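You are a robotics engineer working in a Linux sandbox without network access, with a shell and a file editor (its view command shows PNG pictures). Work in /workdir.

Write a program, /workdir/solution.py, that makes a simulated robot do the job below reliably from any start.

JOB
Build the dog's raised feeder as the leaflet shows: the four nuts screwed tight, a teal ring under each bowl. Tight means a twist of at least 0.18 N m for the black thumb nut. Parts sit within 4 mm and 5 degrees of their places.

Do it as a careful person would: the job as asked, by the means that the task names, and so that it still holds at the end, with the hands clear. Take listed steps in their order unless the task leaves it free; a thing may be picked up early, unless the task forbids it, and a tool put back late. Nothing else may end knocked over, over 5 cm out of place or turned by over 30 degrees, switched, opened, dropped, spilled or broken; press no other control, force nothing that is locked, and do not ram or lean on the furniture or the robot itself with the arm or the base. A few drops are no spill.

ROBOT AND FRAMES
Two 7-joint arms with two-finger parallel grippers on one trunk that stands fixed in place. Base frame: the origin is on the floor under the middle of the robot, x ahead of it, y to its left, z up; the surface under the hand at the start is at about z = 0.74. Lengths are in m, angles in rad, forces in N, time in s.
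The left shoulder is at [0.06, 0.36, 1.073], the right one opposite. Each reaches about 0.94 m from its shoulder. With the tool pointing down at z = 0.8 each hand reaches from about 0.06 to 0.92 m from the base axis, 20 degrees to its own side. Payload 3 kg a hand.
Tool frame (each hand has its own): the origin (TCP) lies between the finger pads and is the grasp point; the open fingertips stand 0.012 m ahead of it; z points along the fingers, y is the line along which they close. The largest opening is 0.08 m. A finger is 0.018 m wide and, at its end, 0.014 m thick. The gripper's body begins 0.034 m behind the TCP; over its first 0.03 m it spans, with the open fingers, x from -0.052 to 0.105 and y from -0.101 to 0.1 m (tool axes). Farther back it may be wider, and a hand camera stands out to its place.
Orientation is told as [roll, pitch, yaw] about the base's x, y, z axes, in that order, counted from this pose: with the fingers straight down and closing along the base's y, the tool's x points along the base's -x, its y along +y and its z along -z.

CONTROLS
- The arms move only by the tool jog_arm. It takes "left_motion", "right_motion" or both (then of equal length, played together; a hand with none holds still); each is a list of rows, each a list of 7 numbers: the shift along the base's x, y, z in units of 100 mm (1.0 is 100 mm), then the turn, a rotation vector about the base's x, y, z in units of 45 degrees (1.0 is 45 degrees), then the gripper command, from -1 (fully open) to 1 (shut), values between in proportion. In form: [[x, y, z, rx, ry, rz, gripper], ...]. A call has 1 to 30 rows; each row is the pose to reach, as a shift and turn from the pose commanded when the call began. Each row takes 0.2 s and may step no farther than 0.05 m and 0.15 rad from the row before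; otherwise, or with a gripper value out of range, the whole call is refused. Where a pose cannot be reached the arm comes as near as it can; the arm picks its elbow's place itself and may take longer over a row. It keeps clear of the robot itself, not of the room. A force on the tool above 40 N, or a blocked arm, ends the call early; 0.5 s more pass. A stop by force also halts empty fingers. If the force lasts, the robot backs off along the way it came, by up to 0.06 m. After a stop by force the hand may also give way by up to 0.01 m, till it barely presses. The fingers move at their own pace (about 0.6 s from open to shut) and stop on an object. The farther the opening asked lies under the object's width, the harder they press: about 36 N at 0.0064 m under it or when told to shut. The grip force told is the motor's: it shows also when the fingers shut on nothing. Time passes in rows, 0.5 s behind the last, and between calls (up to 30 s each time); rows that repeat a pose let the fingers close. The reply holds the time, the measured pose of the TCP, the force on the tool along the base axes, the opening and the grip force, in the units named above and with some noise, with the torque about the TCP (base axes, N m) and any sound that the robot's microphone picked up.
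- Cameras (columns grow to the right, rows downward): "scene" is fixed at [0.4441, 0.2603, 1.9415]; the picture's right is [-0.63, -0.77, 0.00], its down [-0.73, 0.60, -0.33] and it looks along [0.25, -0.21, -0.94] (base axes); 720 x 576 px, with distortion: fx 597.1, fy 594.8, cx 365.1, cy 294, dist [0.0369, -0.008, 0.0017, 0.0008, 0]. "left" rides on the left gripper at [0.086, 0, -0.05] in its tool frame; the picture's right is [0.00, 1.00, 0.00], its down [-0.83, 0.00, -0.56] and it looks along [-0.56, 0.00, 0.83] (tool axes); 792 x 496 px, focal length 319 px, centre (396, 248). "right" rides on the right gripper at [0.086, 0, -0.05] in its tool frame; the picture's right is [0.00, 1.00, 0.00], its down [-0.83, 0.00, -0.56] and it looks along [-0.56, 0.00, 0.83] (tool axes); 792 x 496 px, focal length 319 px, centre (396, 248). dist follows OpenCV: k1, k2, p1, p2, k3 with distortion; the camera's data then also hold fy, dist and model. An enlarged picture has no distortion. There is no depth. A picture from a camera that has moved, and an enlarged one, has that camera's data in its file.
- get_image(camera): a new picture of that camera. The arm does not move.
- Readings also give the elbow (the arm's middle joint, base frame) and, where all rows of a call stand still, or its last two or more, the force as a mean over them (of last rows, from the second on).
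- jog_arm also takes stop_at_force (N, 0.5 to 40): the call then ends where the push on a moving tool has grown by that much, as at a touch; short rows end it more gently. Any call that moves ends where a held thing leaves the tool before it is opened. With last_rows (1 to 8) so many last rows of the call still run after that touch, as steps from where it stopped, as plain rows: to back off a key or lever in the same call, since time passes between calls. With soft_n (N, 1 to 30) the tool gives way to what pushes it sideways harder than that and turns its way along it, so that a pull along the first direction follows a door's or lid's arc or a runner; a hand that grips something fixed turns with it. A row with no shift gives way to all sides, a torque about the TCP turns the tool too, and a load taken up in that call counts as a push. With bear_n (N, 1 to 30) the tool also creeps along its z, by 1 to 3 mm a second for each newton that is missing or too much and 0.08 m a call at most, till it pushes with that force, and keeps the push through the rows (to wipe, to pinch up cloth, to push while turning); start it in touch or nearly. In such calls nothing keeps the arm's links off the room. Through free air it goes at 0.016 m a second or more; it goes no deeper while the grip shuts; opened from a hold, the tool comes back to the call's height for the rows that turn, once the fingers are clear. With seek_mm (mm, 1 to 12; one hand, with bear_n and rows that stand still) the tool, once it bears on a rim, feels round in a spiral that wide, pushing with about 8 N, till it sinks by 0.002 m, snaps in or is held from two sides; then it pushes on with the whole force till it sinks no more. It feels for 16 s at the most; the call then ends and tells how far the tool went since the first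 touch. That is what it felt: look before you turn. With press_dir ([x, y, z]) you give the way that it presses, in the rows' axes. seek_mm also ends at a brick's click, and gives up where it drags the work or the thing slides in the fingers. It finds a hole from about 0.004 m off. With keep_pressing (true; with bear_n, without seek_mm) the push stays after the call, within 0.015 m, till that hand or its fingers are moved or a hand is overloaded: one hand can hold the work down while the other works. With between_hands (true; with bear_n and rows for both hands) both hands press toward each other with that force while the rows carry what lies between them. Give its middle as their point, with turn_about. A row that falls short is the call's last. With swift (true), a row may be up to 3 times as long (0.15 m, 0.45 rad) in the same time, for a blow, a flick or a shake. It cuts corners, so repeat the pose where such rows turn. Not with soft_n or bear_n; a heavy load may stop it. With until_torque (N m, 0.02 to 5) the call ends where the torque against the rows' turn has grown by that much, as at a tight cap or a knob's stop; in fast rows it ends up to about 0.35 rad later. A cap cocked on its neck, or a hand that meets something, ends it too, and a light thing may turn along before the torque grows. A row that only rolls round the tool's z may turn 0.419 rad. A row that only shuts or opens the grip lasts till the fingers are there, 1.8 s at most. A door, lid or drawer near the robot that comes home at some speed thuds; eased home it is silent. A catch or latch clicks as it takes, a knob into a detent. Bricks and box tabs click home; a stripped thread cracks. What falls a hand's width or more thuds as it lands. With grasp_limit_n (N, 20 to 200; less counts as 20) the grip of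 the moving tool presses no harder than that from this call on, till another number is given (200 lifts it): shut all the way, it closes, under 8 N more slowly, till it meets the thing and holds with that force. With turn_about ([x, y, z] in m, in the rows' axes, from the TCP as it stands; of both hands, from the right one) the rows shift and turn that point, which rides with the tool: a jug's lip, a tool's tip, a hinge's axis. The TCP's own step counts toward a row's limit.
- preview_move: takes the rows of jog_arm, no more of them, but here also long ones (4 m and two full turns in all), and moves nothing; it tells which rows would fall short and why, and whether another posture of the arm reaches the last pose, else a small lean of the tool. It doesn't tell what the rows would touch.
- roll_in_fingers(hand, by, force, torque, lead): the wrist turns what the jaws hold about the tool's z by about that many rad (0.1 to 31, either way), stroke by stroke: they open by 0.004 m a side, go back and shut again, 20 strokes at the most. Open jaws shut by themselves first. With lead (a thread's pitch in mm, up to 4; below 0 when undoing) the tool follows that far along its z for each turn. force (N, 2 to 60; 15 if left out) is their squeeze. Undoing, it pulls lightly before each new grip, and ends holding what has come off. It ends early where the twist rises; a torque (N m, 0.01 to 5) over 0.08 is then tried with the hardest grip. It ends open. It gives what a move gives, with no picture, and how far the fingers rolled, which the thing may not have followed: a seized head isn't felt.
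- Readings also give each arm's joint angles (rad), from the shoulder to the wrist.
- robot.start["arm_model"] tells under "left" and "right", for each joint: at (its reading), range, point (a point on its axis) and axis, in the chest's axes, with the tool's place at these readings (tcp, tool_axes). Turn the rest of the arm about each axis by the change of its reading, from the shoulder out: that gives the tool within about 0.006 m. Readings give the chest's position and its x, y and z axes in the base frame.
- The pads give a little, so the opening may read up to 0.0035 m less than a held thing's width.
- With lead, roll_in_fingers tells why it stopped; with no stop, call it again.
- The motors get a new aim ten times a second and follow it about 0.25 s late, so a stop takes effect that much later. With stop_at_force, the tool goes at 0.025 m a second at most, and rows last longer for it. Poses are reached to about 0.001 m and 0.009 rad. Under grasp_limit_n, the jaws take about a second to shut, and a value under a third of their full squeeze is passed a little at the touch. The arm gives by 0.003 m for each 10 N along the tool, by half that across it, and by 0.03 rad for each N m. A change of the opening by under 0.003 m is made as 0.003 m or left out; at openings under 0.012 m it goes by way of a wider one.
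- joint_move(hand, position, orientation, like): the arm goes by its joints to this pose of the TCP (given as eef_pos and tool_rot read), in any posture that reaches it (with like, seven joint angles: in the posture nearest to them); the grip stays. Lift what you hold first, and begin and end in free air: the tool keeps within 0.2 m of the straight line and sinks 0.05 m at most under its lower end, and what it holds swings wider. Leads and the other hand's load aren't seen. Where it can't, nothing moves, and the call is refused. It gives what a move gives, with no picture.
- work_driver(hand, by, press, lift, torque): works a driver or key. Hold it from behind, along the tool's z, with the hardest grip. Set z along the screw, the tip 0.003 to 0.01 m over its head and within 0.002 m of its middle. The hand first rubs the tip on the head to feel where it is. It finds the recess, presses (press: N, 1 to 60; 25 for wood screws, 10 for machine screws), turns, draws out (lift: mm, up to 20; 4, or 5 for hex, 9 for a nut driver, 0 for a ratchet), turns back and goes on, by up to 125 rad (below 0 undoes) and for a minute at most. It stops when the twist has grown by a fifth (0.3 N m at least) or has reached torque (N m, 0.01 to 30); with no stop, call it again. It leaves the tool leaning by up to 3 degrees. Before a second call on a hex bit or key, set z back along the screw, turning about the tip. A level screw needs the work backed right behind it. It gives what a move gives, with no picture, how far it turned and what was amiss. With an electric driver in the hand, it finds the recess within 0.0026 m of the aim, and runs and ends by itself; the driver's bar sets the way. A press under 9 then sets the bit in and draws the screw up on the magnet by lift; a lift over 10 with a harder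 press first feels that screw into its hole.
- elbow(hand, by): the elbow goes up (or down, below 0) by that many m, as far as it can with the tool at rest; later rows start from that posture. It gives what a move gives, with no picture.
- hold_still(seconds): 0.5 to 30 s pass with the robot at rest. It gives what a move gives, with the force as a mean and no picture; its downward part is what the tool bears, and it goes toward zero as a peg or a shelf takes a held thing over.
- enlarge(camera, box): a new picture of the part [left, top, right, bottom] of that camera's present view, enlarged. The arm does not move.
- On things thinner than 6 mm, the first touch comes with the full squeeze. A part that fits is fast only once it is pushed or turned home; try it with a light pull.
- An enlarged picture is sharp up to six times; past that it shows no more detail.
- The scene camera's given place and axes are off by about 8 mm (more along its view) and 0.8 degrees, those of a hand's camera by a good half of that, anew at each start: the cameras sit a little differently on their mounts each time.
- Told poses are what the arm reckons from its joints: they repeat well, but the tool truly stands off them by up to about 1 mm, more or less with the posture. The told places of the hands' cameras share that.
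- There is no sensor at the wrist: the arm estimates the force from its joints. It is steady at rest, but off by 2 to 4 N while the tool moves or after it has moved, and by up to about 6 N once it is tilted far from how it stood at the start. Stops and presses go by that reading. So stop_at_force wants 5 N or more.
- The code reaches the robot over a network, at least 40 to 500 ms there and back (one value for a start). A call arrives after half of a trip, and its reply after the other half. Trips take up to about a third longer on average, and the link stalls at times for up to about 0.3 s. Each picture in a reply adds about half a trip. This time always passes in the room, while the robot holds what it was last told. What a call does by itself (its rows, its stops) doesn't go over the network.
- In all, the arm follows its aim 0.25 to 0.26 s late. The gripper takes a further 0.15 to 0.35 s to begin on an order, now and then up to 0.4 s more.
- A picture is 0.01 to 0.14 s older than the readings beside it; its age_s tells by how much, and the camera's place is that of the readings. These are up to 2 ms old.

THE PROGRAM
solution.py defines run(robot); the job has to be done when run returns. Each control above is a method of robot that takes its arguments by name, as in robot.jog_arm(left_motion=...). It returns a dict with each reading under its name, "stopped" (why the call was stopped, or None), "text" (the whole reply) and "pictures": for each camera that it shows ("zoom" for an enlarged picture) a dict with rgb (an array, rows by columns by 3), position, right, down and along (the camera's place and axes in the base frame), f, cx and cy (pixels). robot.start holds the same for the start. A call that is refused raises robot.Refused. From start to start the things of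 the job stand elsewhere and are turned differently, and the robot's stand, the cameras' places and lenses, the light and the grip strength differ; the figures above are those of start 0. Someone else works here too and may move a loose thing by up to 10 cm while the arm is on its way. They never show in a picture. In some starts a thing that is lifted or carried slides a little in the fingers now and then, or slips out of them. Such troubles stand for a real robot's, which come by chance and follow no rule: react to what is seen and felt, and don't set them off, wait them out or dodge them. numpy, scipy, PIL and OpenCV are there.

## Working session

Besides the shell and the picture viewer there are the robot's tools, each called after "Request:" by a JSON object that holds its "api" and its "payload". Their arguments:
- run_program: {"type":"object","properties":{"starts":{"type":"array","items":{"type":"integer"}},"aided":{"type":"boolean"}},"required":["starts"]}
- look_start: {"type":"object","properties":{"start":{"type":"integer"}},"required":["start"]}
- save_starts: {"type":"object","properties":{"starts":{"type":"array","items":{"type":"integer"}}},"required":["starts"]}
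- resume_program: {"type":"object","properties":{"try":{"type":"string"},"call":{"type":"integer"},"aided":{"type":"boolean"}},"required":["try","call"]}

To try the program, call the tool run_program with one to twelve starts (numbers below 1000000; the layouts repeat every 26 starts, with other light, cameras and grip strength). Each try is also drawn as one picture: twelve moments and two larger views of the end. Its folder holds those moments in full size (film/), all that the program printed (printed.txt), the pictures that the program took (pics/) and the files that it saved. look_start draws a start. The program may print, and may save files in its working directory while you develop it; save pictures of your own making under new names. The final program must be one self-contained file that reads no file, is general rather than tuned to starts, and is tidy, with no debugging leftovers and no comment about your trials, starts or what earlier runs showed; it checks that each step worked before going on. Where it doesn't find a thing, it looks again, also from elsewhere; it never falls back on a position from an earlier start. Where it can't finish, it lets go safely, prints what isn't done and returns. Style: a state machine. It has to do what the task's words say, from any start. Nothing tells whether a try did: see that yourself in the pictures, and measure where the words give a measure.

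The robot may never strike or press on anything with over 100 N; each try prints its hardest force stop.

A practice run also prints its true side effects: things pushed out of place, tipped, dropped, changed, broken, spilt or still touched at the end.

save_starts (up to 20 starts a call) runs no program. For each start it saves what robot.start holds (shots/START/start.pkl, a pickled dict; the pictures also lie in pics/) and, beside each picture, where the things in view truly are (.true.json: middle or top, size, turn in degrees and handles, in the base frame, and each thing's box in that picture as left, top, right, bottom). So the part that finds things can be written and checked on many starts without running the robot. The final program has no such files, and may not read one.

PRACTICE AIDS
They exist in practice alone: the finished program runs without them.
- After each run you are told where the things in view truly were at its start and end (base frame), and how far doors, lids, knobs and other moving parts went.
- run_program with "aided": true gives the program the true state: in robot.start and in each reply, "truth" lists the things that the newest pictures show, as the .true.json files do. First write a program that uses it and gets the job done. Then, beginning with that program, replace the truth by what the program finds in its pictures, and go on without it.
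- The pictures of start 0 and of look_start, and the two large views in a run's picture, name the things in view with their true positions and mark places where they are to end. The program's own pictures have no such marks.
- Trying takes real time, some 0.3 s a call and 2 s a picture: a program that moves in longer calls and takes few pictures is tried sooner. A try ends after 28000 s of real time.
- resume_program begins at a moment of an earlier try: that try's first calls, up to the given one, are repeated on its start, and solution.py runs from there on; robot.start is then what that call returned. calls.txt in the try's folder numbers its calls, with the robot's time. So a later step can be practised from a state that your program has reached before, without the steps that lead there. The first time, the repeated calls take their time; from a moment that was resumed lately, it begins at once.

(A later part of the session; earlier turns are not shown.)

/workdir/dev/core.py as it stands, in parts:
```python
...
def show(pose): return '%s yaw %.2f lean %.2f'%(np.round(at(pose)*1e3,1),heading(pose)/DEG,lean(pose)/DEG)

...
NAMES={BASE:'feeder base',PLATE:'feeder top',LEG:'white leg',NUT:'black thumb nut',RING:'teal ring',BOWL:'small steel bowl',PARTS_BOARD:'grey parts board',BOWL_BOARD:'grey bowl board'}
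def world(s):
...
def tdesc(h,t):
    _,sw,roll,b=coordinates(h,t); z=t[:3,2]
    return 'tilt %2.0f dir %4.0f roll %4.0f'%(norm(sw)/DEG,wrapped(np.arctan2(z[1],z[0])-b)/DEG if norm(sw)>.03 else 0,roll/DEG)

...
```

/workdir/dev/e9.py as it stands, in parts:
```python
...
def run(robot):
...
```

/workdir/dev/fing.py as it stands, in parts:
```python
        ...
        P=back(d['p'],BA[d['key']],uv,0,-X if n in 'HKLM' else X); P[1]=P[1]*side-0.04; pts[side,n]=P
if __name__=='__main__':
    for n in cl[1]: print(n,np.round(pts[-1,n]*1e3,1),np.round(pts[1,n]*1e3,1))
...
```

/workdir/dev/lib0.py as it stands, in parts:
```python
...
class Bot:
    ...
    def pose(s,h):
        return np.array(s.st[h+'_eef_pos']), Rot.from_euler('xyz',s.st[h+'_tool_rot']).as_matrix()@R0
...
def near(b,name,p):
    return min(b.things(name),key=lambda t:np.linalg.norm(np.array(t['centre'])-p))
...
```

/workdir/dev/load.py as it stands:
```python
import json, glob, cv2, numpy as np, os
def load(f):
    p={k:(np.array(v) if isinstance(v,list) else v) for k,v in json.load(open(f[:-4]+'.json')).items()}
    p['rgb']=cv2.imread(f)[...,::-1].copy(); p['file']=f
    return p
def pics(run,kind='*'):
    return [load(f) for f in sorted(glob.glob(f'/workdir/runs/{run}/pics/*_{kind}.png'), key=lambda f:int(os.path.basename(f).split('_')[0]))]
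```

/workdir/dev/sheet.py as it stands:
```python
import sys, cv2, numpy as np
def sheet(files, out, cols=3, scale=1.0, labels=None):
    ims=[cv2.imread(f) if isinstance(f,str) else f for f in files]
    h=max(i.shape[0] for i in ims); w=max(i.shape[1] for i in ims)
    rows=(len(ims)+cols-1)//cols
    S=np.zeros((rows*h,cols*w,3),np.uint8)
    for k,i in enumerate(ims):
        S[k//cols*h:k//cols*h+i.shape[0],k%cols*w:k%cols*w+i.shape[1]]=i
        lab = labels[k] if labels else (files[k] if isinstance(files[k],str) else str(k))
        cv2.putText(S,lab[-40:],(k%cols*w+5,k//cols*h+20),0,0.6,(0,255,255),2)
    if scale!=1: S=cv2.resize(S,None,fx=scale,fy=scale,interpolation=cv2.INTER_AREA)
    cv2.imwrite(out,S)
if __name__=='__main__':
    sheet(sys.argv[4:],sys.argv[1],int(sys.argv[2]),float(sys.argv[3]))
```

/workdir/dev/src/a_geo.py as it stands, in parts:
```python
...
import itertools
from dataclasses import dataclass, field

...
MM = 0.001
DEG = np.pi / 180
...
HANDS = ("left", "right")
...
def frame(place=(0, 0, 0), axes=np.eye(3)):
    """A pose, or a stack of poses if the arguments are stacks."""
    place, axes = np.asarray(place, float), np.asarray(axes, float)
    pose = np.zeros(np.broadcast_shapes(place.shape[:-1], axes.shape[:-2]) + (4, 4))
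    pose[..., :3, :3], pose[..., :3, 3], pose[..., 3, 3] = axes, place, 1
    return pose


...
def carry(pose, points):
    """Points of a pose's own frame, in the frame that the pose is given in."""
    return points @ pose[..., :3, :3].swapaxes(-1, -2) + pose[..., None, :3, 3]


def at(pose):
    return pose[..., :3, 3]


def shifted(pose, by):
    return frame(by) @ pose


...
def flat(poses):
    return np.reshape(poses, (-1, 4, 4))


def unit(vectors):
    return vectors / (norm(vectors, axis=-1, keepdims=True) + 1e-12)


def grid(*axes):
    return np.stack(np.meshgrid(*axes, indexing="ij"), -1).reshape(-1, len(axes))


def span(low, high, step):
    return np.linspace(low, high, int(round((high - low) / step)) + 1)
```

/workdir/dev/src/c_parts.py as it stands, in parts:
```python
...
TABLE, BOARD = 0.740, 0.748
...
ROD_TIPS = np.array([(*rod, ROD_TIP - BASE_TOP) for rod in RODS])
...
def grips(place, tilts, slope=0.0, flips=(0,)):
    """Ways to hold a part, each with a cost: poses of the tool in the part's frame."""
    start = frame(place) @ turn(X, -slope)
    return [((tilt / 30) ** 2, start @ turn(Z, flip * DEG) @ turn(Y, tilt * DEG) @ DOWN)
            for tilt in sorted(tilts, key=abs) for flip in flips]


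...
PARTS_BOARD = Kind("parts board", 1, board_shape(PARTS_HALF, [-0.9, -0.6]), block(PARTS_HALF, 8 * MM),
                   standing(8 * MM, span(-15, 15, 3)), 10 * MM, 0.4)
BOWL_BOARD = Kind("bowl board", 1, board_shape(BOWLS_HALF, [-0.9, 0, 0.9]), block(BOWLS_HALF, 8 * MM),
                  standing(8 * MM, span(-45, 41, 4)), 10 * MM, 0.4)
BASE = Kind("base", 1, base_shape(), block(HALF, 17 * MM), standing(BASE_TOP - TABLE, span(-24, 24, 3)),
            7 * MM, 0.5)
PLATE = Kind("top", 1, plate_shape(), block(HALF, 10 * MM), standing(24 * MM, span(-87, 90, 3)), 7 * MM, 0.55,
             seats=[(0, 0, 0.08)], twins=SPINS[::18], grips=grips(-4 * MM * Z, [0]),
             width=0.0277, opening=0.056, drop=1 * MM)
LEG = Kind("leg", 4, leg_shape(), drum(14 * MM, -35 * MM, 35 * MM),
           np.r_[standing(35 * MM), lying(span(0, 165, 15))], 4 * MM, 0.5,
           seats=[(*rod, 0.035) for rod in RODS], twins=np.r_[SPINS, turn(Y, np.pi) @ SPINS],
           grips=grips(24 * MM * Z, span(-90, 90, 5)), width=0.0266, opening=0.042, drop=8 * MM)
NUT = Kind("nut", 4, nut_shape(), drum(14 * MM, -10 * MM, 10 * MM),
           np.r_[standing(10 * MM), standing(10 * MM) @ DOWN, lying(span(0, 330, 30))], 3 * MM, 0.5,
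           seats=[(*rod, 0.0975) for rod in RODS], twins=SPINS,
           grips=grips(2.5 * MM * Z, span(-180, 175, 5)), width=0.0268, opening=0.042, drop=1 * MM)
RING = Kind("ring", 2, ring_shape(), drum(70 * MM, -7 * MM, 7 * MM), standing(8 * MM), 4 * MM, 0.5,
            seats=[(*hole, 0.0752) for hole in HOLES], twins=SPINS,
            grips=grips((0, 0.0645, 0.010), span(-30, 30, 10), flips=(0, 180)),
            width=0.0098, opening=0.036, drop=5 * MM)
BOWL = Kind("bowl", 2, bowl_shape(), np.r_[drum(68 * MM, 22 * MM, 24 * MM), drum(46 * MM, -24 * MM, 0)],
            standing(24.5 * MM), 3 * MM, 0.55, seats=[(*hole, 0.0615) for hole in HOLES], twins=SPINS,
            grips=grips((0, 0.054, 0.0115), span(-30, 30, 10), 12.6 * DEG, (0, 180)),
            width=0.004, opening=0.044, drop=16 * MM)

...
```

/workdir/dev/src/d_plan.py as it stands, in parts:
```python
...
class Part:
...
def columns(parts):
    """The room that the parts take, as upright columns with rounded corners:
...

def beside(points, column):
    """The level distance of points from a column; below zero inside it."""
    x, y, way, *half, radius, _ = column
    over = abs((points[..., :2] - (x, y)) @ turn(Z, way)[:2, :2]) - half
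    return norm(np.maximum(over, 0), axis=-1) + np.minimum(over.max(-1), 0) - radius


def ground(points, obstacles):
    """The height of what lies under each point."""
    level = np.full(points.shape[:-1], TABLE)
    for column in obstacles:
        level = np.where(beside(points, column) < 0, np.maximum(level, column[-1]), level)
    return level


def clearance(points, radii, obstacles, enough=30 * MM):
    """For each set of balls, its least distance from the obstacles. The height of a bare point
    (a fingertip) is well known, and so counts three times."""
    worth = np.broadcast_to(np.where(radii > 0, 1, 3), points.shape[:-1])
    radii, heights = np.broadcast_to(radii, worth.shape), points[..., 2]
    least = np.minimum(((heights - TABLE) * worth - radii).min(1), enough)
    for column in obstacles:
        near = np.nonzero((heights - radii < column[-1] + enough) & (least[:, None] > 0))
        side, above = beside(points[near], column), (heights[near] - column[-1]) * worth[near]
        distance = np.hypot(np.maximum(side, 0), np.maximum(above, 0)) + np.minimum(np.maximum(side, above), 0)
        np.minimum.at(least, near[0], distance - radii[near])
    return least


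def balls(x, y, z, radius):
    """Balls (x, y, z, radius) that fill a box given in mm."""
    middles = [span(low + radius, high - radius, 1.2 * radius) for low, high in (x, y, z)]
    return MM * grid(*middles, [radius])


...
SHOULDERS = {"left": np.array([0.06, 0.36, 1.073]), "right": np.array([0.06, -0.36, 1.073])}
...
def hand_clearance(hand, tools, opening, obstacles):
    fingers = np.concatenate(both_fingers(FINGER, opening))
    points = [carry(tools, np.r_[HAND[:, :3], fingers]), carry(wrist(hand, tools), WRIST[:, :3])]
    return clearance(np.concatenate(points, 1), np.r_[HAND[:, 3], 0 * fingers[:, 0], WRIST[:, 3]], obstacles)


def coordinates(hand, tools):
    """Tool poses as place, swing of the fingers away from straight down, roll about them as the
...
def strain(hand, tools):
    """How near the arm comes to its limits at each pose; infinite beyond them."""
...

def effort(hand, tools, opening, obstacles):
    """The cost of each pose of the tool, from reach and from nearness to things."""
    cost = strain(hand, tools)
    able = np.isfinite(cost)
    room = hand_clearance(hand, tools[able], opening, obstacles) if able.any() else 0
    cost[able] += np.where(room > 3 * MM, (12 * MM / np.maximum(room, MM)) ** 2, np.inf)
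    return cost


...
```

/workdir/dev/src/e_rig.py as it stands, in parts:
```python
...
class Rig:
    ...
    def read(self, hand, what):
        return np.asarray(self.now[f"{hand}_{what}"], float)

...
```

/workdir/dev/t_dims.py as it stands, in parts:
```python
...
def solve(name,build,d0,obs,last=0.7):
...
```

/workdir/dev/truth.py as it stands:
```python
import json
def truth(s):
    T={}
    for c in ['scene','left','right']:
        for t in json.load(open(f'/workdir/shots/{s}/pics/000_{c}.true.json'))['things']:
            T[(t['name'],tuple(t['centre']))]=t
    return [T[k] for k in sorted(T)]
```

```bash
cd /workdir; sed -n '/^def run/,$p' runs/008_start1/solution.py | cut -c1-220; cut -c1-330 runs/008_start1/printed.txt | grep -v "^    [a-z]" | head -50
```

```text
def run(robot):
    b=Bot(robot); h='left'
    b.up(robot.hold_still(seconds=0.5))
    b.g[h]=1
    b.move(h,g=-0.3,hold=3); b.move(h,b.pose(h)[0]+[0,0,0.1],tool()); b.move(h,g=-1)
    B=tt(b,'feeder base',np.zeros(3)); tt(b,'feeder top',B)
    R=tool()
    for N,rod,off in (([0.556,0.09,0.7545],[0.696,0.245,0],0.0),([0.593,0.347,0.7625],[0.836,0.245,0],0.002)):
        N=np.array(N); rod=np.array(rod)
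        b.move(h,N*[1,1,0]+[0,0,0.92],R); b.move(h,N+[0,0,0.04],R); b.move(h,N,R,step=0.01); b.show(h,'at'); 
        b.move(h,g=1,hold=4); b.show(h,'grip'); tt(b,'black thumb nut',N)
        b.move(h,N*[1,1,0]+[0,0,0.92],R); b.show(h,'up'); b.zoom(h,b.pose(h)[0],4); P=tt(b,'black thumb nut',b.pose(h)[0]); rel=P-b.pose(h)[0]
        T=rod+[off,0,0.859+0.01+0.008]-rel
        b.move(h,T+[0,0,0.03],R); b.move(h,T,R); b.move(h,T,R); b.show(h,'over'); b.zoom(h,rod+[0,0,0.865],4); tt(b,'black thumb nut',T)
        b.move(h,T-[0,0,0.03],R,step=0.001,stop_at_force=6); b.show(h,'down'); tt(b,'black thumb nut',T)
        b.up(robot.jog_arm(left_motion=[[0,0,0,0,0,0,1]]*3,bear_n=8,seek_mm=4,press_dir=[0,0,-1])); b.show(h,'seek'); tt(b,'black thumb nut',T); b.zoom(h,rod+[0,0,0.865],4)
        for k in range(6):
            r=b.up(robot.roll_in_fingers(hand=h,by=31,force=15,torque=0.3,lead=1.25)); b.show(h,'q roll'); tt(b,'black thumb nut',T); tt(b,'feeder base',T)
            print(r['stopped'])
            b.zoom(h,rod+[0,0,0.855],4)
            if 'twist' in r['text'] or r['stopped']: break
        b.g[h]=-1
        b.move(h,b.pose(h)[0]*[1,1,0]+[0,0,0.92]); b.move(h,R=R)
at t 229.2 left [0.5562, 0.0896, 0.7549] [0.003, 0.005, -0.005] F [-1.7, 0.5, 0.3] T 0.09 w 0.0798 0.2
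grip t 231.8 left [0.5561, 0.0898, 0.7548] [0.003, 0.005, -0.004] F [-1.6, 0.6, 0.3] T 0.06 w 0.0268 30.3
up t 233.7 left [0.5562, 0.0901, 0.9197] [0.0, -0.002, 0.003] F [0.0, 1.0, -1.7] T -0.02 w 0.0268 30.2
over t 240.1 left [0.6966, 0.245, 0.882] [0.002, -0.002, 0.0] F [-0.6, -0.7, -0.6] T 0.03 w 0.0268 30.0
stopped stopped in row 12 (left hand): the force on the tool changed by as much as was asked; the commanded pose now lies on the row's line, as far along as the tool got
down t 244.1 left [0.6965, 0.2443, 0.874] [-0.006, 0.004, 0.0] F [0.5, 0.9, 1.0] T 0.1 w 0.0268 29.9
     | stopped in row 12 (left hand): the force on the tool changed by as much as was asked; the commanded pose now lies on the row's line, as far along as the tool got
seek t 248.5 left [0.6966, 0.2464, 0.8637] [-0.002, 0.005, 0.0] F [-0.9, 1.6, 1.2] T 0.14 w 0.0262 29.6
     | the left tool went since the first touch: [-0.0001, 0.0019, -0.0102]
     | stopped in row 3 (left hand): it sank and bears again, or is held from two sides; the commanded pose is now the measured one
q roll t 314.6 left [0.6965, 0.2466, 0.8585] [-0.012, -0.005, 2.26] F [0.7, 0.8, -1.0] T 0.0 w 0.0416 0.0 q [-0.4  0.7  0.7  1.8 -0.6  0.8 -3.5]
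     | fingers rolled: 19.722
     | strokes: 7
None
q roll t 379.8 left [0.6952, 0.2461, 0.8548] [-0.002, 0.0, 2.253] F [0.2, 1.3, 0.3] T 0.05 w 0.0416 0.1 q [-0.5  0.7  0.7  1.8 -0.6  0.8 -3.5]
     | fingers rolled: 15.708
     | strokes: 6
None
q roll t 414.8 left [0.6951, 0.2466, 0.8542] [0.0, -0.002, -1.614] F [1.1, 1.3, -0.9] T 0.01 w 0.0416 0.0 q [-0.1  0.6  0.3  1.8 -0.2  0.7 -1.3]
     | fingers rolled: 2.583
     | strokes: 4
     | stopped: the twist at the wrist rose to the torque asked for
the twist at the wrist rose to the torque asked for
at t 427.1 left [0.5929, 0.3475, 0.7624] [0.0, 0.003, 0.002] F [-0.9, 0.1, -1.1] T 0.07 w 0.0796 0.1
grip t 429.9 left [0.5926, 0.3475, 0.7625] [0.0, 0.001, 0.002] F [-0.7, 0.4, -1.4] T 0.06 w 0.027 29.9
up t 431.6 left [0.593, 0.3469, 0.9208] [-0.002, -0.002, -0.007] F [0.3, 2.2, -2.2] T -0.04 w 0.027 30.3
over t 436.8 left [0.8373, 0.2456, 0.8806] [0.003, 0.006, 0.002] F [-0.5, 1.0, -1.0] T 0.09 w 0.027 30.0
stopped stopped in row 11 (left hand): the force on the tool changed by as much as was asked; the commanded pose now lies on the row's line, as far along as the tool got
down t 440.8 left [0.8381, 0.2459, 0.874] [0.003, 0.006, 0.002] F [-0.1, 1.1, 0.8] T 0.11 w 0.027 29.8
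     | stopped in row 11 (left hand): the force on the tool changed by as much as was asked; the commanded pose now lies on the row's line, as far along as the tool got
seek t 446.5 left [0.8342, 0.2464, 0.8628] [0.0, 0.007, 0.0] F [-0.5, 0.6, 0.6] T 0.1 w 0.0268 30.2
     | the left tool went since the first touch: [-0.0036, 0.0008, -0.0111]
     | stopped in row 3 (left hand): it sank and bears again, or is held from two sides; the commanded pose is now the measured one
q roll t 512.4 left [0.8312, 0.247, 0.8587] [-0.009, 0.007, 2.609] F [-0.4, 1.4, -2.5] T -0.07 w 0.0416 0.0 q [-0.1  1.1  0.5  1.  -0.5  1.1 -3.3]
     | fingers rolled: 19.373
     | strokes: 7
None
q roll t 576.1 left [0.8307, 0.2476, 0.8555] [0.002, 0.013, 2.599] F [-0.7, 0.4, -1.4] T 0.02 w 0.0416 0.1 q [-0.1  1.1  0.5  1.  -0.5  1.1 -3.4]
     | fingers rolled: 15.708
     | strokes: 6
None
q roll t 604.1 left [0.8344, 0.2487, 0.8551] [0.003, 0.005, -2.981] F [-0.2, -0.5, -3.4] T -0.02 w 0.0418 0.1 q [-0.1  1.1  0.4  1.  -0.4  1.1 -2.7]
     | fingers rolled: 2.845
     | strokes: 3
     | stopped: the twist at the wrist rose to the torque asked for
the twist at the wrist rose to the torque asked for
```

```bash
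cd /workdir/dev; cat > /tmp/o.py <<'E'
import sys; sys.path.insert(0,'/workdir/dev')
from core import *
import collections
D=collections.defaultdict(list)
for s in range(26):
    for t in truth(s):
        if t['name'] not in NAMES.values(): D[t['name']].append((s,t['centre'],t.get('size')))
for k,v in D.items(): print(k,v[:6])
print(truth(0)[0])
ims=[cv2.imread(f'/workdir/shots/{s}/pics/000_scene.png') for s in (3,5,11,14,17,20)]
sheet(ims,'/workdir/dev/s1.png',3,0.7,labels=['3','5','11','14','17','20'])
E
python /tmp/o.py
```

```text
{'name': 'black thumb nut', 'centre': [0.566, 0.234, 0.75], 'size': [0.028, 0.027, 0.02], 'yaw': 178.0, 'tilt': 0, 'foot_top_z': [0.74, 0.76]}
```

View /workdir/dev/s1.png

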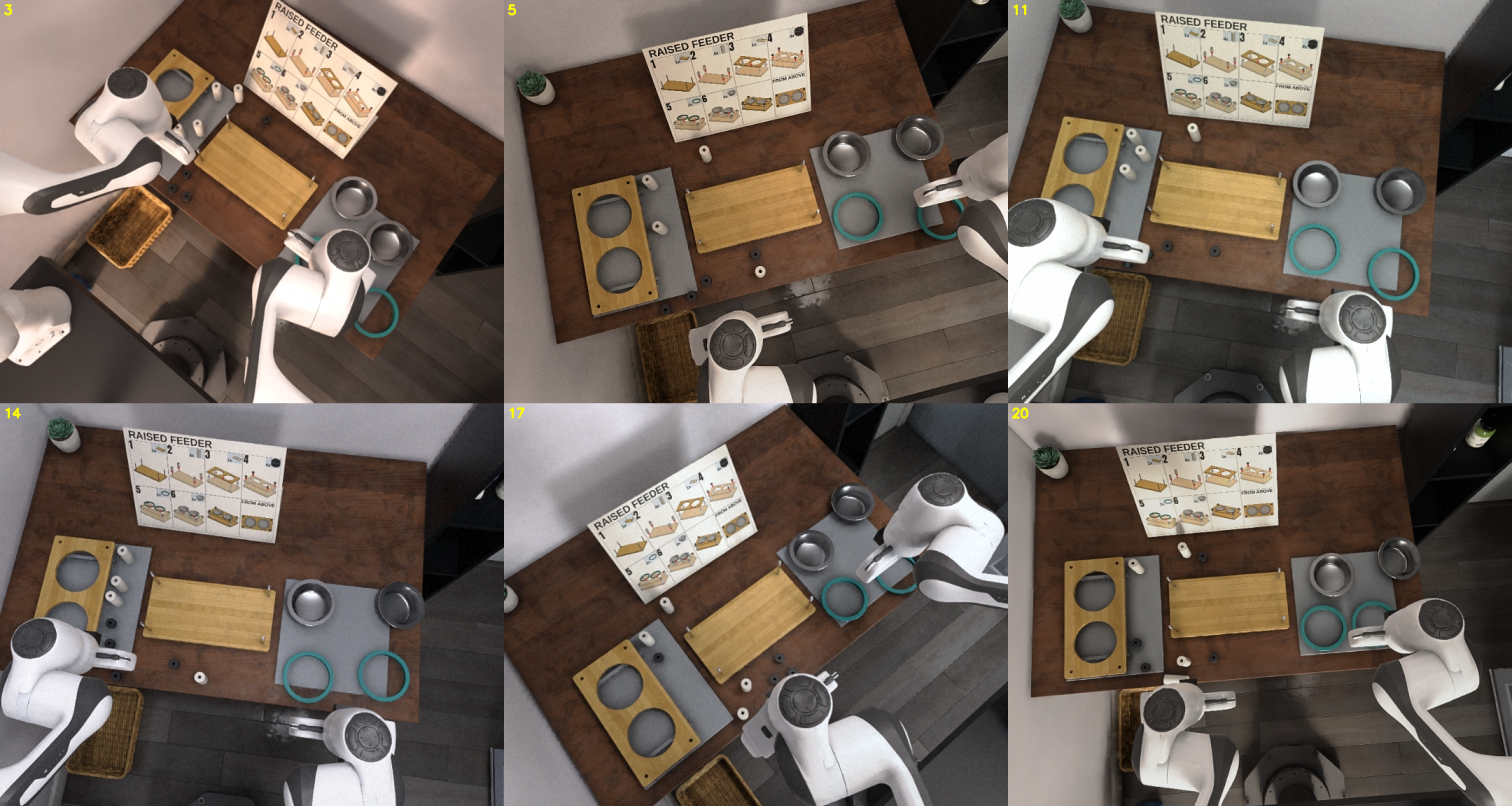

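```bash
cd /workdir/dev; cat > /tmp/o.py <<'E'
import sys; sys.path.insert(0,'/workdir/dev')
from core import *
def ray(s,u,v):
    p=load(f'/workdir/shots/{s}/pics/000_scene.png'); d=p['along']+p['right']*(u/.7-p['cx'])/p['f']+p['down']*(v/.7-p['cy'])/p['f']; return p['position'],unit(d)
def tri(*R):
    A=sum(np.eye(3)-np.outer(d,d) for o,d in R); b=sum((np.eye(3)-np.outer(d,d))@o for o,d in R); return np.linalg.solve(A,b).round(3)
def onz(r,z=.74): o,d=r; return (o+d*(z-o[2])/d[2]).round(3)
print(ray(11,0,0)[0],ray(17,0,0)[0])
print('top',tri(ray(11,148,13),ray(17,82,121)),tri(ray(11,318,27),ray(17,235,41)))
print('bot',onz(ray(11,161,114)),onz(ray(11,301,127)),onz(ray(17,141,200)),onz(ray(17,253,129)), onz(ray(14,138,124)),onz(ray(14,276,140)))
for r in (ray(11,148,13),ray(11,318,27)): print([onz(r,z) for z in (.95,1.0,1.05)])
E
python /tmp/o.py
```

```text
[ 0.4859 -0.0925  1.9381] [0.4912 0.2845 1.9305]
top [1.196 0.303 0.971] [ 1.126 -0.135  1.055]
bot [1.011 0.279 0.74 ] [ 1.035 -0.144  0.74 ] [1.033 0.306 0.74 ] [ 1.014 -0.114  0.74 ] [1.078 0.349 0.74 ] [ 1.075 -0.078  0.74 ]
[array([1.198, 0.308, 0.95 ]), array([1.162, 0.288, 1.   ]), array([1.126, 0.268, 1.05 ])]
[array([ 1.226, -0.142,  0.95 ]), array([ 1.188, -0.14 ,  1.   ]), array([ 1.151, -0.137,  1.05 ])]
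```

```bash
cd /workdir; ls -la dev/src; wc -l dev/src/*
```

```text
total 60
drwxr-xr-x 2 agent agent  4096 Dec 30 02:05 .
drwxr-xr-x 3 agent agent  4096 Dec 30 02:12 ..
-rw-r--r-- 1 agent agent  1875 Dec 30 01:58 a_geo.py
-rw-r--r-- 1 agent agent 13777 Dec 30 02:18 b_vision.py
-rw-r--r-- 1 agent agent 10567 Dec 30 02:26 c_parts.py
-rw-r--r-- 1 agent agent  8306 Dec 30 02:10 d_plan.py
-rw-r--r-- 1 agent agent  5788 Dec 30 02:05 e_rig.py
   73 dev/src/a_geo.py
  257 dev/src/b_vision.py
  230 dev/src/c_parts.py
  178 dev/src/d_plan.py
  124 dev/src/e_rig.py
  862 total
```

```bash
cd /workdir/dev && cp -r src src_old && python - <<'E'
import re
p='src/d_plan.py'; s=open(p).read()
s=s[:s.index('def effort(hand')]
s+='''def easiest(hand, tools, extra, opening, obstacles):
    """The index and cost of the tool pose that is best for reach, for room and for an extra cost."""
    floor = extra + (strain(hand, tools) + strain(hand, shifted(tools, 0.08 * Z))) / 2
    best, least = 0, np.inf
    for some in np.array_split(np.argsort(floor), len(tools) // 32 + 1):
        some = some[floor[some] < least]
        if not len(some):
            break
        room = hand_clearance(hand, tools[some], opening, obstacles)
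        cost = floor[some] + np.where(room > 3 * MM, (12 * MM / np.maximum(room, MM)) ** 2, np.inf)
        if cost.min() < least:
            best, least = some[cost.argmin()], cost.min()
    return best, least


# ---------------------------------------------------------------- plans

UPRIGHT_REACH = 0.79
RAISES = MM * np.array([0, 2, 4, 6, 8])
ORDER = (LEG, PLATE, NUT, RING, BOWL)


@dataclass(eq=False)
class Transfer:
    """One hand takes a part and puts it down at a target."""
    cost: float
    hand: str
    part: Part
    pick: np.ndarray    # the tool's pose
    hold: np.ndarray    # the part's pose in the tool's frame
    put: np.ndarray     # the tool's pose
    target: Part
    misses: int = 0


def squared(pose):
    """The pose of a round part, spun about its axis till its y is level."""
    axis = pose[:3, 2]
    level = unit(np.cross(Z, axis) if abs(axis[2]) < 0.999 else np.cross(axis, X))
    return frame(at(pose), np.c_[np.cross(level, axis), level, axis])


def cheapest(plans):
    return min(filter(None, plans), key=lambda plan: plan.cost, default=None)


@dataclass(eq=False)
class Bench:
    """What is known of the things on the table, and how to move them."""
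    parts: list = field(default_factory=list)
    spoiled: list = field(default_factory=list)  # poses of the tool that led to trouble

    def loose(self, *kinds):
        return [part for part in self.parts if part.kind in kinds and part.seat is None]

    def seated(self, *kinds):
        return [part for part in self.parts if part.kind in kinds and part.seat is not None]

    @property
    def base(self):
        return self.loose(BASE)[0]

    def free_seats(self, kind):
        taken = [part.seat for part in self.seated(kind)]
        return [Part(kind, self.base.pose @ frame(place), seat)
                for seat, place in enumerate(kind.seats) if seat not in taken]

    def obstacles(self, without=None):
        return columns([part for part in self.parts if part is not without])

    def changed(self, old, new):
        return Bench([part for part in self.parts if part is not old] + [new], self.spoiled)

    def move_base(self, pose):
        change = pose @ inv(self.base.pose)
        for part in [self.base, *self.seated(*ORDER)]:
            part.pose = change @ part.pose

    def shortfall(self):
        """How far the base has to come nearer for a hand to stand upright over each rod."""
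        tips = carry(self.base.pose, ROD_TIPS)
        limits = [x + np.sqrt(np.maximum(UPRIGHT_REACH ** 2 - (tips[:, 1] - y) ** 2, 0))
                  for x, y, _ in SHOULDERS.values()]
        distance = (tips[:, 0] - np.max(limits, 0)).max()
        return distance if distance > 6 * MM else 0.0

    def drawn_base(self):
        return Part(BASE, shifted(self.base.pose, -self.shortfall() * X))

    def in_the_way(self, part):
        return beside(carry(part.pose, part.kind.body), columns([self.drawn_base()])[0]).min() < 8 * MM

    def with_top_on(self):
        """The bench as it will be when the base is near and carries the legs and the top."""
        later = Bench(self.loose(PARTS_BOARD, BOWL_BOARD, NUT, RING, BOWL) + [self.drawn_base()])
        later.parts += [seat for kind in (LEG, PLATE, NUT) for seat in later.free_seats(kind)]
        return later

    def wariness(self, tools):
        """An extra cost for poses like those that led to trouble."""
        return sum(4.0 * (norm(at(tools) - at(bad), axis=1) < 0.02) * (norm(tools - bad, axis=(1, 2)) < 0.3)
                   for bad in self.spoiled)

    def takings(self, part):
        """The ways to take a part, the simplest grips first: the grip's cost, the whole cost,
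        the hand, the tool's pose and the part's pose in the tool's frame."""
        kind, obstacles = part.kind, self.obstacles(part)
        twins = (part.pose if kind.slab else squared(part.pose)) @ kind.twins
        shorts, ups = grid([0, 8 * MM], RAISES).T[..., None, None]
        for (price, grip), hand in itertools.product(kind.grips, HANDS):
            poses = twins[abs((twins @ grip)[:, 2, 1] - grip[2, 1]) < 0.2]
            picks = flat(shifted(poses @ grip, ups * Z - shorts * (poses @ grip)[:, :3, 2] * [1, 1, 0]))
            extra = np.repeat(ups / (10 * MM) + shorts / (5 * MM), len(poses)) + self.wariness(picks)
            best, cost = easiest(hand, picks, extra, kind.opening, obstacles)
            if np.isfinite(cost):
                yield price, price + cost, hand, picks[best], inv(picks[best]) @ poses[best % len(poses)]

    def giving(self, hand, part, hold, target, near, loyalty=0.1):
        """The cost and the tool's pose for putting a held part at its target, rolled little from near."""
        kind = part.kind
        drops = RAISES / 2 + MM if target.seat is None else kind.drop + RAISES * (5 if kind is LEG else 1)
        puts = flat(shifted(target.pose @ kind.twins @ inv(hold), drops[:, None, None] * Z))
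        rolling = abs(coordinates(hand, puts)[2] - coordinates(hand, near)[2])
        extra = np.repeat(np.arange(len(drops)) / 2, len(kind.twins)) + loyalty * rolling + self.wariness(puts)
        best, cost = easiest(hand, puts, extra, kind.opening, self.obstacles(part))
        return cost, puts[best]

    def transfers(self, part, targets, slack=np.inf):
        """For each target the best way to move the part there, or None; it stops looking when
        no grip is left that could come within the slack of the best way of all."""
        plans, costs = [None] * len(targets), np.full(len(targets), np.inf)
        for price, taking, hand, pick, hold in self.takings(part):
            if price + 1 > min(costs.max(), costs.min() + slack):
                break
            for index in np.flatnonzero(taking + 0.5 < costs):
                giving, put = self.giving(hand, part, hold, targets[index], pick)
                if taking + giving < costs[index]:
                    costs[index] = taking + giving
                    plans[index] = Transfer(costs[index], hand, part, pick, hold, put, targets[index])
        return plans

    def handy(self, part):
        """Whether the part is easy to take, also with a hand that leans to reach far."""
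        simple = itertools.takewhile(lambda way: way[0] < 2, self.takings(part))
        return any(price > 1 and cost < 4.5 for price, cost, *_ in simple)

    def mounting(self, kind):
        """The easiest transfer of the best pairing of loose parts and free seats."""
        seats = self.free_seats(kind)
        table = [self.transfers(part, seats) for part in self.loose(kind)]
        pairings = ([plans[seat] for plans, seat in zip(table, order)]
                    for order in itertools.permutations(range(len(seats)), len(table)))
        return cheapest(min(pairings, key=lambda plans: sum(min(p.cost, 50) if p else 60 for p in plans)))

    def spots(self, part, later, count):
        """The roomiest places on each board to put a part down, now and for later."""
        things, found = np.r_[self.obstacles(part), later.obstacles(part)], []
        for board in self.loose(PARTS_BOARD, BOWL_BOARD):
            inner = board.kind.body[-1, :2] - 0.7 * part.kind.radius - 12 * MM
            points = carry(board.pose, grid(*(span(-half, half, 6 * MM) for half in inner), [0]))
            room = np.min([beside(points, thing) - 0.5 * (thing[-1] - BOARD) - part.kind.radius
                           for thing in things if thing[-1] > BOARD + 4 * MM], 0)
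            merit = np.minimum(room, 25 * MM) - 0.05 * norm(points - (0.6, 0, BOARD), axis=1)
            for _ in range(count):
                best = np.where(room > 0, merit, -1).argmax()
                found += [points[best]] * bool(room[best] > 0)
                room[norm(points - points[best], axis=1) < 30 * MM] = 0
        return found

    def parking(self, part, later):
        """A transfer to a place where the part will be easy to take later."""
        targets = [Part(part.kind, frame(spot) @ part.kind.stances[0]) for spot in self.spots(part, later, 4)]
        targets = [target for target in targets if later.changed(part, target).handy(target)]
        return cheapest(self.transfers(part, targets, slack=0)) if targets else None

    def relaying(self, part):
        """A transfer to a place or stance from which the part can go on toward a seat."""
        kind, plans = part.kind, []
        stances = [stance for stance in kind.stances[::-2].tolist() + [kind.stances[0]] if stance[2][2] > -0.5]
        targets = [Part(kind, frame(spot) @ stance) for spot in self.spots(part, self, 3) for stance in stances]
        firsts = sorted(filter(None, self.transfers(part, targets) if targets else ()), key=lambda plan: plan.cost)
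        for first in firsts:
            if len(plans) < 4:
                onward = cheapest(self.changed(part, first.target).transfers(first.target, self.free_seats(kind), 0))
                plans += [replace(first, cost=first.cost + onward.cost)] if onward else []
        return cheapest(plans)

    def next_transfer(self):
        """The transfer to do next. Nuts that the base or the top would get in the way of move first."""
        kind = next(kind for kind in ORDER if self.free_seats(kind))
        plans = []
        if kind in (LEG, PLATE):
            later = self.with_top_on()
            plans = [self.parking(nut, later) for nut in self.loose(NUT) if not later.handy(nut)]
        if kind is not PLATE or not any(plans) and not self.shortfall():
            plans.append(self.mounting(kind))
        plan = cheapest(plans)
        if self.shortfall() and kind in (LEG, PLATE):
            blocked = any(map(self.in_the_way, self.loose(LEG, NUT)))
            if plan is None and kind is LEG and blocked:
                return cheapest(map(self.relaying, filter(self.in_the_way, self.loose(LEG))))
            return plan if plan and (blocked or plan.cost < 4) else None
        return plan or cheapest(map(self.relaying, self.loose(kind)))
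'''
open(p,'w').write(s)
p='src/a_geo.py'; s=open(p).read()
s=s.replace('from dataclasses import dataclass, field','from dataclasses import dataclass, field, replace\nfrom enum import Enum, auto')
open(p,'w').write(s)
p='src/c_parts.py'; s=open(p).read()
s=s.replace('grips((0, 0.054, 0.0115), span(-30, 30, 10), 12.6 * DEG, (0, 180)),\n            width=0.004, opening=0.044, drop=16 * MM)','grips((0, 0.054, 0.0105), span(-20, 20, 10), 12.6 * DEG, (0, 180)),\n            width=0.004, opening=0.042, drop=28 * MM)')
open(p,'w').write(s)
E
cat > t_seq.py <<'E'
from core import *
import time, sys
from multiprocessing import Pool
def one(s):
    B=Bench(world(s)); out=[]; t0=time.time(); worst=0
    for step in range(30):
        if not any(B.free_seats(k) for k in ORDER): break
        t=time.time(); p=B.next_transfer(); worst=max(worst,time.time()-t)
        if p is None:
            if B.shortfall():
                out.append('DRAW%d%s'%(B.shortfall()*1e3,'!!' if any(map(B.in_the_way,B.loose(LEG,NUT))) else '')); B.move_base(B.drawn_base().pose); continue
            out.append('STUCK '+' '.join(show(q.pose) for q in B.loose(next(k for k in ORDER if B.free_seats(k))))); break
        tilt=lambda T:np.arccos(-T[2,2])/DEG
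        out.append('%s%s%s:%.0f/%.0f'%(p.hand[0].upper(),{'top':'t'}.get(p.part.kind.name,p.part.kind.name[0]),'P' if p.target.seat is None else p.target.seat,p.cost,tilt(p.put)))
        B=B.changed(p.part,p.target)
    return '%d %.0fs/%.0fs '%(s,time.time()-t0,worst)+' '.join(out)
if __name__=='__main__':
    L=[int(a) for a in sys.argv[1:]] or range(26)
    for l in Pool(2).imap(one,L): print(l,flush=True)
E
export OMP_NUM_THREADS=1 OPENBLAS_NUM_THREADS=1; timeout 560 python t_seq.py 0 3 11 20
```

```text
0 93s/25s RnP:2/0 Ll0:2/0 Rl3:3/15 LnP:3/10 Ll1:3/20 DRAW38 Ll2:4/30 Lt0:1/0 Ln0:2/0 Ln1:2/5 Rn3:2/5 Ln2:2/0 Rr1:3/nan Lr0:3/0 Rb1:2/13 Rb0:3/13
3 154s/36s LnP:2/0 Ll2:2/0 Ll0:2/0 Ll1:3/20 LnP:4/10 DRAW59 Ll3:4/35 LnP:10/40 Lt0:1/0 Rn2:2/0 Ln0:2/0 Ln1:2/5 Ln3:4/20 Lr0:3/10 Rr1:3/nan Rb1:2/13 Rb0:3/13
11 154s/33s RnP:2/0 LnP:2/0 Ll0:2/0 LnP:2/5 Ll2:3/5 Ll1:3/20 DRAW38 Ll3:8/45 Lt0:1/0 Rn2:2/0 Ln1:2/0 Ln0:2/0 Rn3:6/45 Rr1:3/0 Lr0:3/10 Rb1:2/13 Rb0:3/13
20 103s/21s LnP:2/0 Ll0:2/0 Ll1:3/20 DRAW59 Ll3:5/35 LlP:17/22 Ll2:8/40 Lt0:1/0 Ln1:2/0 Ln0:2/0 Ln2:2/0 Ln3:18/30 Lr0:3/0 Rr1:3/0 Rb1:2/13 Rb0:4/16/workdir/dev/t_seq.py:13: RuntimeWarning: invalid value encountered in arccos
  tilt=lambda T:np.arccos(-T[2,2])/DEG
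/workdir/dev/t_seq.py:13: RuntimeWarning: invalid value encountered in arccos
  tilt=lambda T:np.arccos(-T[2,2])/DEG
```

```bash
cd /workdir/dev; export OMP_NUM_THREADS=1 OPENBLAS_NUM_THREADS=1; sed -i 's/np.arccos(-T\[2,2\])/np.arccos(min(1,-T[2,2]))/' t_seq.py; cat > /tmp/p.py <<'E'
import sys; sys.path.insert(0,'/workdir/dev')
from core import *
import cProfile,pstats
B=Bench(world(20))
def go():
    global B
    for step in range(14):
        p=B.next_transfer()
        if p is None: print('draw'); B.move_base(B.drawn_base().pose); continue
        print(p.part.kind.name,at(p.part.pose).round(3),'->',at(p.target.pose).round(3),round(p.cost,1),tdesc(p.hand,p.pick),'|',tdesc(p.hand,p.put),'room',[round(hand_clearance(p.hand,t[None],p.part.kind.opening,B.obstacles(p.part))[0]*1e3,1) for t in (p.pick,p.put)],[round(strain(p.hand,t[None])[0],1) for t in (p.pick,p.put)])
        B=B.changed(p.part,p.target)
cProfile.run('go()','/tmp/prof'); pstats.Stats('/tmp/prof').sort_stats('cumtime').print_stats(18)
E
python /tmp/p.py | cut -c1-190 | grep -v '^$'
```

```text
nut [0.605 0.24  0.75 ] -> [0.723 0.446 0.758] 1.9 tilt  0 dir    0 roll  -28 | tilt  0 dir    0 roll  -67 room [np.float64(19.5), np.float64(22.5)] [np.float64(0.2), np.float64(0.3)]
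leg [0.6   0.326 0.775] -> [0.695 0.345 0.796] 2.1 tilt  0 dir    0 roll   -6 | tilt  0 dir    0 roll   -9 room [np.float64(30.0), np.float64(17.0)] [np.float64(0.2), np.float64(0.2)]
leg [0.9   0.455 0.783] -> [0.835 0.345 0.796] 2.8 tilt 20 dir   14 roll   14 | tilt 20 dir   11 roll   11 room [np.float64(30.0), np.float64(17.4)] [np.float64(0.5), np.float64(0.3)]
draw
leg [0.944 0.308 0.775] -> [0.775 0.025 0.796] 4.8 tilt 35 dir    3 roll    3 | tilt 35 dir    5 roll    5 room [np.float64(17.5), np.float64(12.7)] [np.float64(1.7), np.float64(0.4)]
leg [0.549 0.355 0.753] -> [ 0.612 -0.175  0.762] 16.9 tilt 20 dir    1 roll    1 | tilt 22 dir   35 roll   62 room [np.float64(19.9), np.float64(11.8)] [np.float64(1.0), np.float64(0.6)]
leg [ 0.612 -0.175  0.762] -> [0.635 0.025 0.796] 7.8 tilt 51 dir   53 roll -114 | tilt 40 dir  -70 roll  -70 room [np.float64(10.0), np.float64(14.3)] [np.float64(1.1), np.float64(0.5)]
top [0.759 0.587 0.772] -> [0.705 0.185 0.841] 1.3 tilt  0 dir    0 roll -108 | tilt  0 dir    0 roll   15 room [np.float64(24.0), np.float64(30.0)] [np.float64(0.4), np.float64(0.3)]
nut [0.593 0.443 0.758] -> [0.775 0.345 0.858] 2.0 tilt  0 dir    0 roll  -39 | tilt  0 dir    0 roll  -39 room [np.float64(19.5), np.float64(17.0)] [np.float64(0.3), np.float64(0.2)]
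nut [0.668 0.468 0.758] -> [0.635 0.345 0.858] 2.1 tilt  0 dir    0 roll  -70 | tilt  0 dir    0 roll  -49 room [np.float64(19.5), np.float64(17.0)] [np.float64(0.3), np.float64(0.3)]
nut [0.723 0.446 0.758] -> [0.635 0.025 0.858] 2.1 tilt  0 dir    0 roll  -77 | tilt  0 dir    0 roll  -50 room [np.float64(19.5), np.float64(17.0)] [np.float64(0.3), np.float64(0.3)]
nut [0.925 0.256 0.75 ] -> [0.775 0.025 0.858] 17.8 tilt 30 dir   -3 roll -183 | tilt 30 dir   65 roll -115 room [np.float64(3.5), np.float64(17.1)] [np.float64(4.2), np.float64(0.5)]
ring [ 0.667 -0.097  0.755] -> [0.705 0.263 0.836] 2.9 tilt  0 dir    0 roll   -8 | tilt  0 dir    0 roll   -6 room [np.float64(21.0), np.float64(12.6)] [np.float64(0.2), np.float64(0.2)]
ring [ 0.667 -0.253  0.755] -> [0.705 0.107 0.836] 3.0 tilt  0 dir    0 roll    4 | tilt  0 dir    0 roll   30 room [np.float64(21.0), np.float64(12.6)] [np.float64(0.2), np.float64(0.3)]
Wed Dec 30 02:52:10 2026    /tmp/prof
         35044309 function calls (35013506 primitive calls) in 109.531 seconds
   Ordered by: cumulative time
   List reduced from 234 to 18 due to restriction <18>
   ncalls  tottime  percall  cumtime  percall filename:lineno(function)
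        1    0.000    0.000  109.531  109.531 {built-in method builtins.exec}
        1    0.000    0.000  109.531  109.531 <string>:1(<module>)
        1    0.001    0.001  109.531  109.531 /tmp/p.py:5(go)
       14    0.001    0.000  109.462    7.819 <string>:869(next_transfer)
    13380    0.726    0.000  106.974    0.008 <string>:682(easiest)
     1754    0.556    0.000  100.812    0.057 <string>:785(takings)
    18512    0.434    0.000   90.122    0.005 <string>:653(hand_clearance)
37483/7171    0.036    0.000   86.376    0.012 {built-in method builtins.any}
      104    0.001    0.000   86.365    0.830 <string>:823(handy)
     1161    0.008    0.000   86.363    0.074 <string>:826(<genexpr>)
    18512   25.089    0.001   83.676    0.005 <string>:608(clearance)
        9    0.001    0.000   67.925    7.547 <string>:851(parking)
   449809   13.021    0.000   48.137    0.000 <string>:593(beside)
  1223681   27.060    0.000   27.060    0.000 {method 'reduce' of 'numpy.ufunc' objects}
       41    0.015    0.000   22.919    0.559 <string>:809(transfers)
   504867    0.220    0.000   18.543    0.000 {method 'max' of 'numpy.ndarray' objects}
       14    0.000    0.000   16.273    1.162 <string>:828(mounting)
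```

```bash
cd /workdir/dev; export OMP_NUM_THREADS=1 OPENBLAS_NUM_THREADS=1; python - <<'E'
p='src/d_plan.py'; s=open(p).read()
a=s.index('def beside('); b=s.index('def ground(')
s=s[:a]+'''def beside(points, column):
    """The level distance of points from a column; below zero inside it."""
    x, y, way, length, width, radius, _ = column
    spot = (points[..., 0] - x + 1j * (points[..., 1] - y)) * np.exp(-1j * way)
    return corner_distance(abs(spot.real) - length, abs(spot.imag) - width) - radius


def corner_distance(a, b):
    return np.hypot(np.maximum(a, 0), np.maximum(b, 0)) + np.minimum(np.maximum(a, b), 0)


'''+s[b:]
a=s.index('def clearance('); b=s.index('def balls(')
s=s[:a]+'''def clearance(points, radii, obstacles, enough=30 * MM):
    """For each set of balls, its least distance from the obstacles. The height of a bare point
    (a fingertip) is well known, and so counts three times."""
    worth, bottoms = np.where(radii > 0, 1, 3), points[..., 2] - radii
    least = np.minimum(((points[..., 2] - TABLE) * worth - radii).min(1), enough)
    for column in obstacles[beside_all(points[0, -1], obstacles) < 0.45]:
        sets, balls = np.nonzero((bottoms < column[-1] + enough) & (least[:, None] > 3 * MM))
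        near = points[sets, balls]
        distance = corner_distance(beside(near, column), (near[:, 2] - column[-1]) * worth[balls])
        np.minimum.at(least, sets, distance - radii[balls])
    return least


'''+s[b:]
s=s.replace("for column in obstacles[beside_all(points[0, -1], obstacles) < 0.45]:","for column in obstacles:")
s=s.replace('''    best, least = 0, np.inf
    for some in np.array_split''','''    best, least = 0, np.inf
    nearby = [column for column in obstacles if beside(at(tools[0]), column) < 0.28]
    for some in np.array_split''').replace("room = hand_clearance(hand, tools[some], opening, obstacles)","room = hand_clearance(hand, tools[some], opening, nearby)")
s=s.replace("def takings(self, part):","def takings(self, part, grips):").replace("itertools.product(kind.grips, HANDS)","itertools.product(grips, HANDS)").replace("in self.takings(part):\n            if price","in self.takings(part, part.kind.grips):\n            if price")
s=s.replace('''        simple = itertools.takewhile(lambda way: way[0] < 2, self.takings(part))
        return any(price > 1 and cost < 4.5 for price, cost, *_ in simple)''','''        leaning = [grip for grip in part.kind.grips if np.isclose(grip[0], 1)]
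        return any(cost < 4.5 for _, cost, *_ in self.takings(part, leaning))''')
open(p,'w').write(s)
E
cat > /tmp/p2.py <<'E'
import sys; sys.path.insert(0,'/workdir/dev')
from core import *
B=Bench(world(20))
for step in range(7):
    p=B.next_transfer()
    if p is None: print('draw'); B.move_base(B.drawn_base().pose); continue
    B=B.changed(p.part,p.target)
    if step>=3:
        n=max(B.loose(NUT),key=lambda p:at(p.pose)[0]); later=B.with_top_on()
        print(step,[(round(c,1),tdesc(h,pk)) for _,c,h,pk,_ in B.takings(n,NUT.grips)][:5])
        S=B.spots(n,later,4); T=[Part(NUT,frame(s)@NUT.stances[0]) for s in S]
        print([(s[:2].round(2).tolist(),later.changed(n,t).handy(t),q and round(q.cost,1)) for s,t,q in zip(S,T,B.transfers(n,T))])
E
time python /tmp/p2.py
```

```text
draw
4 [(np.float64(7.2), 'tilt 30 dir  -13 roll  -13'), (np.float64(5.0), 'tilt 30 dir    7 roll -173'), (np.float64(4.2), 'tilt 35 dir   17 roll -163'), (np.float64(4.4), 'tilt 40 dir   17 roll -163'), (np.float64(5.6), 'tilt 45 dir   27 roll -153')]
[([0.87, 0.42], True, np.float64(6.2)), ([0.84, 0.44], True, np.float64(6.4)), ([0.9, 0.42], False, np.float64(6.2)), ([0.87, 0.45], True, np.float64(5.5)), ([0.78, -0.25], False, None), ([0.61, -0.18], False, np.float64(21.8)), ([0.72, -0.18], False, None), ([0.76, -0.28], True, None)]
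5 [(np.float64(3.4), 'tilt  5 dir   -6 roll   -6'), (np.float64(4.4), 'tilt  5 dir   14 roll -166'), (np.float64(1.8), 'tilt 10 dir   -6 roll   -6'), (np.float64(2.2), 'tilt 10 dir   34 roll -146'), (np.float64(1.9), 'tilt 15 dir   -6 roll   -6')]
[([0.87, 0.42], True, np.float64(2.6)), ([0.84, 0.44], True, np.float64(2.5)), ([0.9, 0.42], False, np.float64(3.0)), ([0.87, 0.45], True, np.float64(2.9)), ([0.78, -0.25], False, None), ([0.61, -0.18], False, np.float64(7.7)), ([0.72, -0.18], False, None), ([0.76, -0.28], True, None)]
6 [(np.float64(3.4), 'tilt  5 dir   -6 roll   -6'), (np.float64(4.4), 'tilt  5 dir   14 roll -166'), (np.float64(1.8), 'tilt 10 dir   -6 roll   -6'), (np.float64(2.2), 'tilt 10 dir   34 roll -146'), (np.float64(1.9), 'tilt 15 dir   -6 roll   -6')]
[([0.87, 0.42], True, np.float64(2.6)), ([0.84, 0.44], True, np.float64(2.5)), ([0.9, 0.42], False, np.float64(3.0)), ([0.87, 0.45], True, np.float64(2.9)), ([0.78, -0.25], False, None), ([0.72, -0.18], False, None), ([0.76, -0.28], True, None), ([0.76, -0.22], False, None)]
real	0m13.574s
user	0m13.206s
sys	0m0.054s
```

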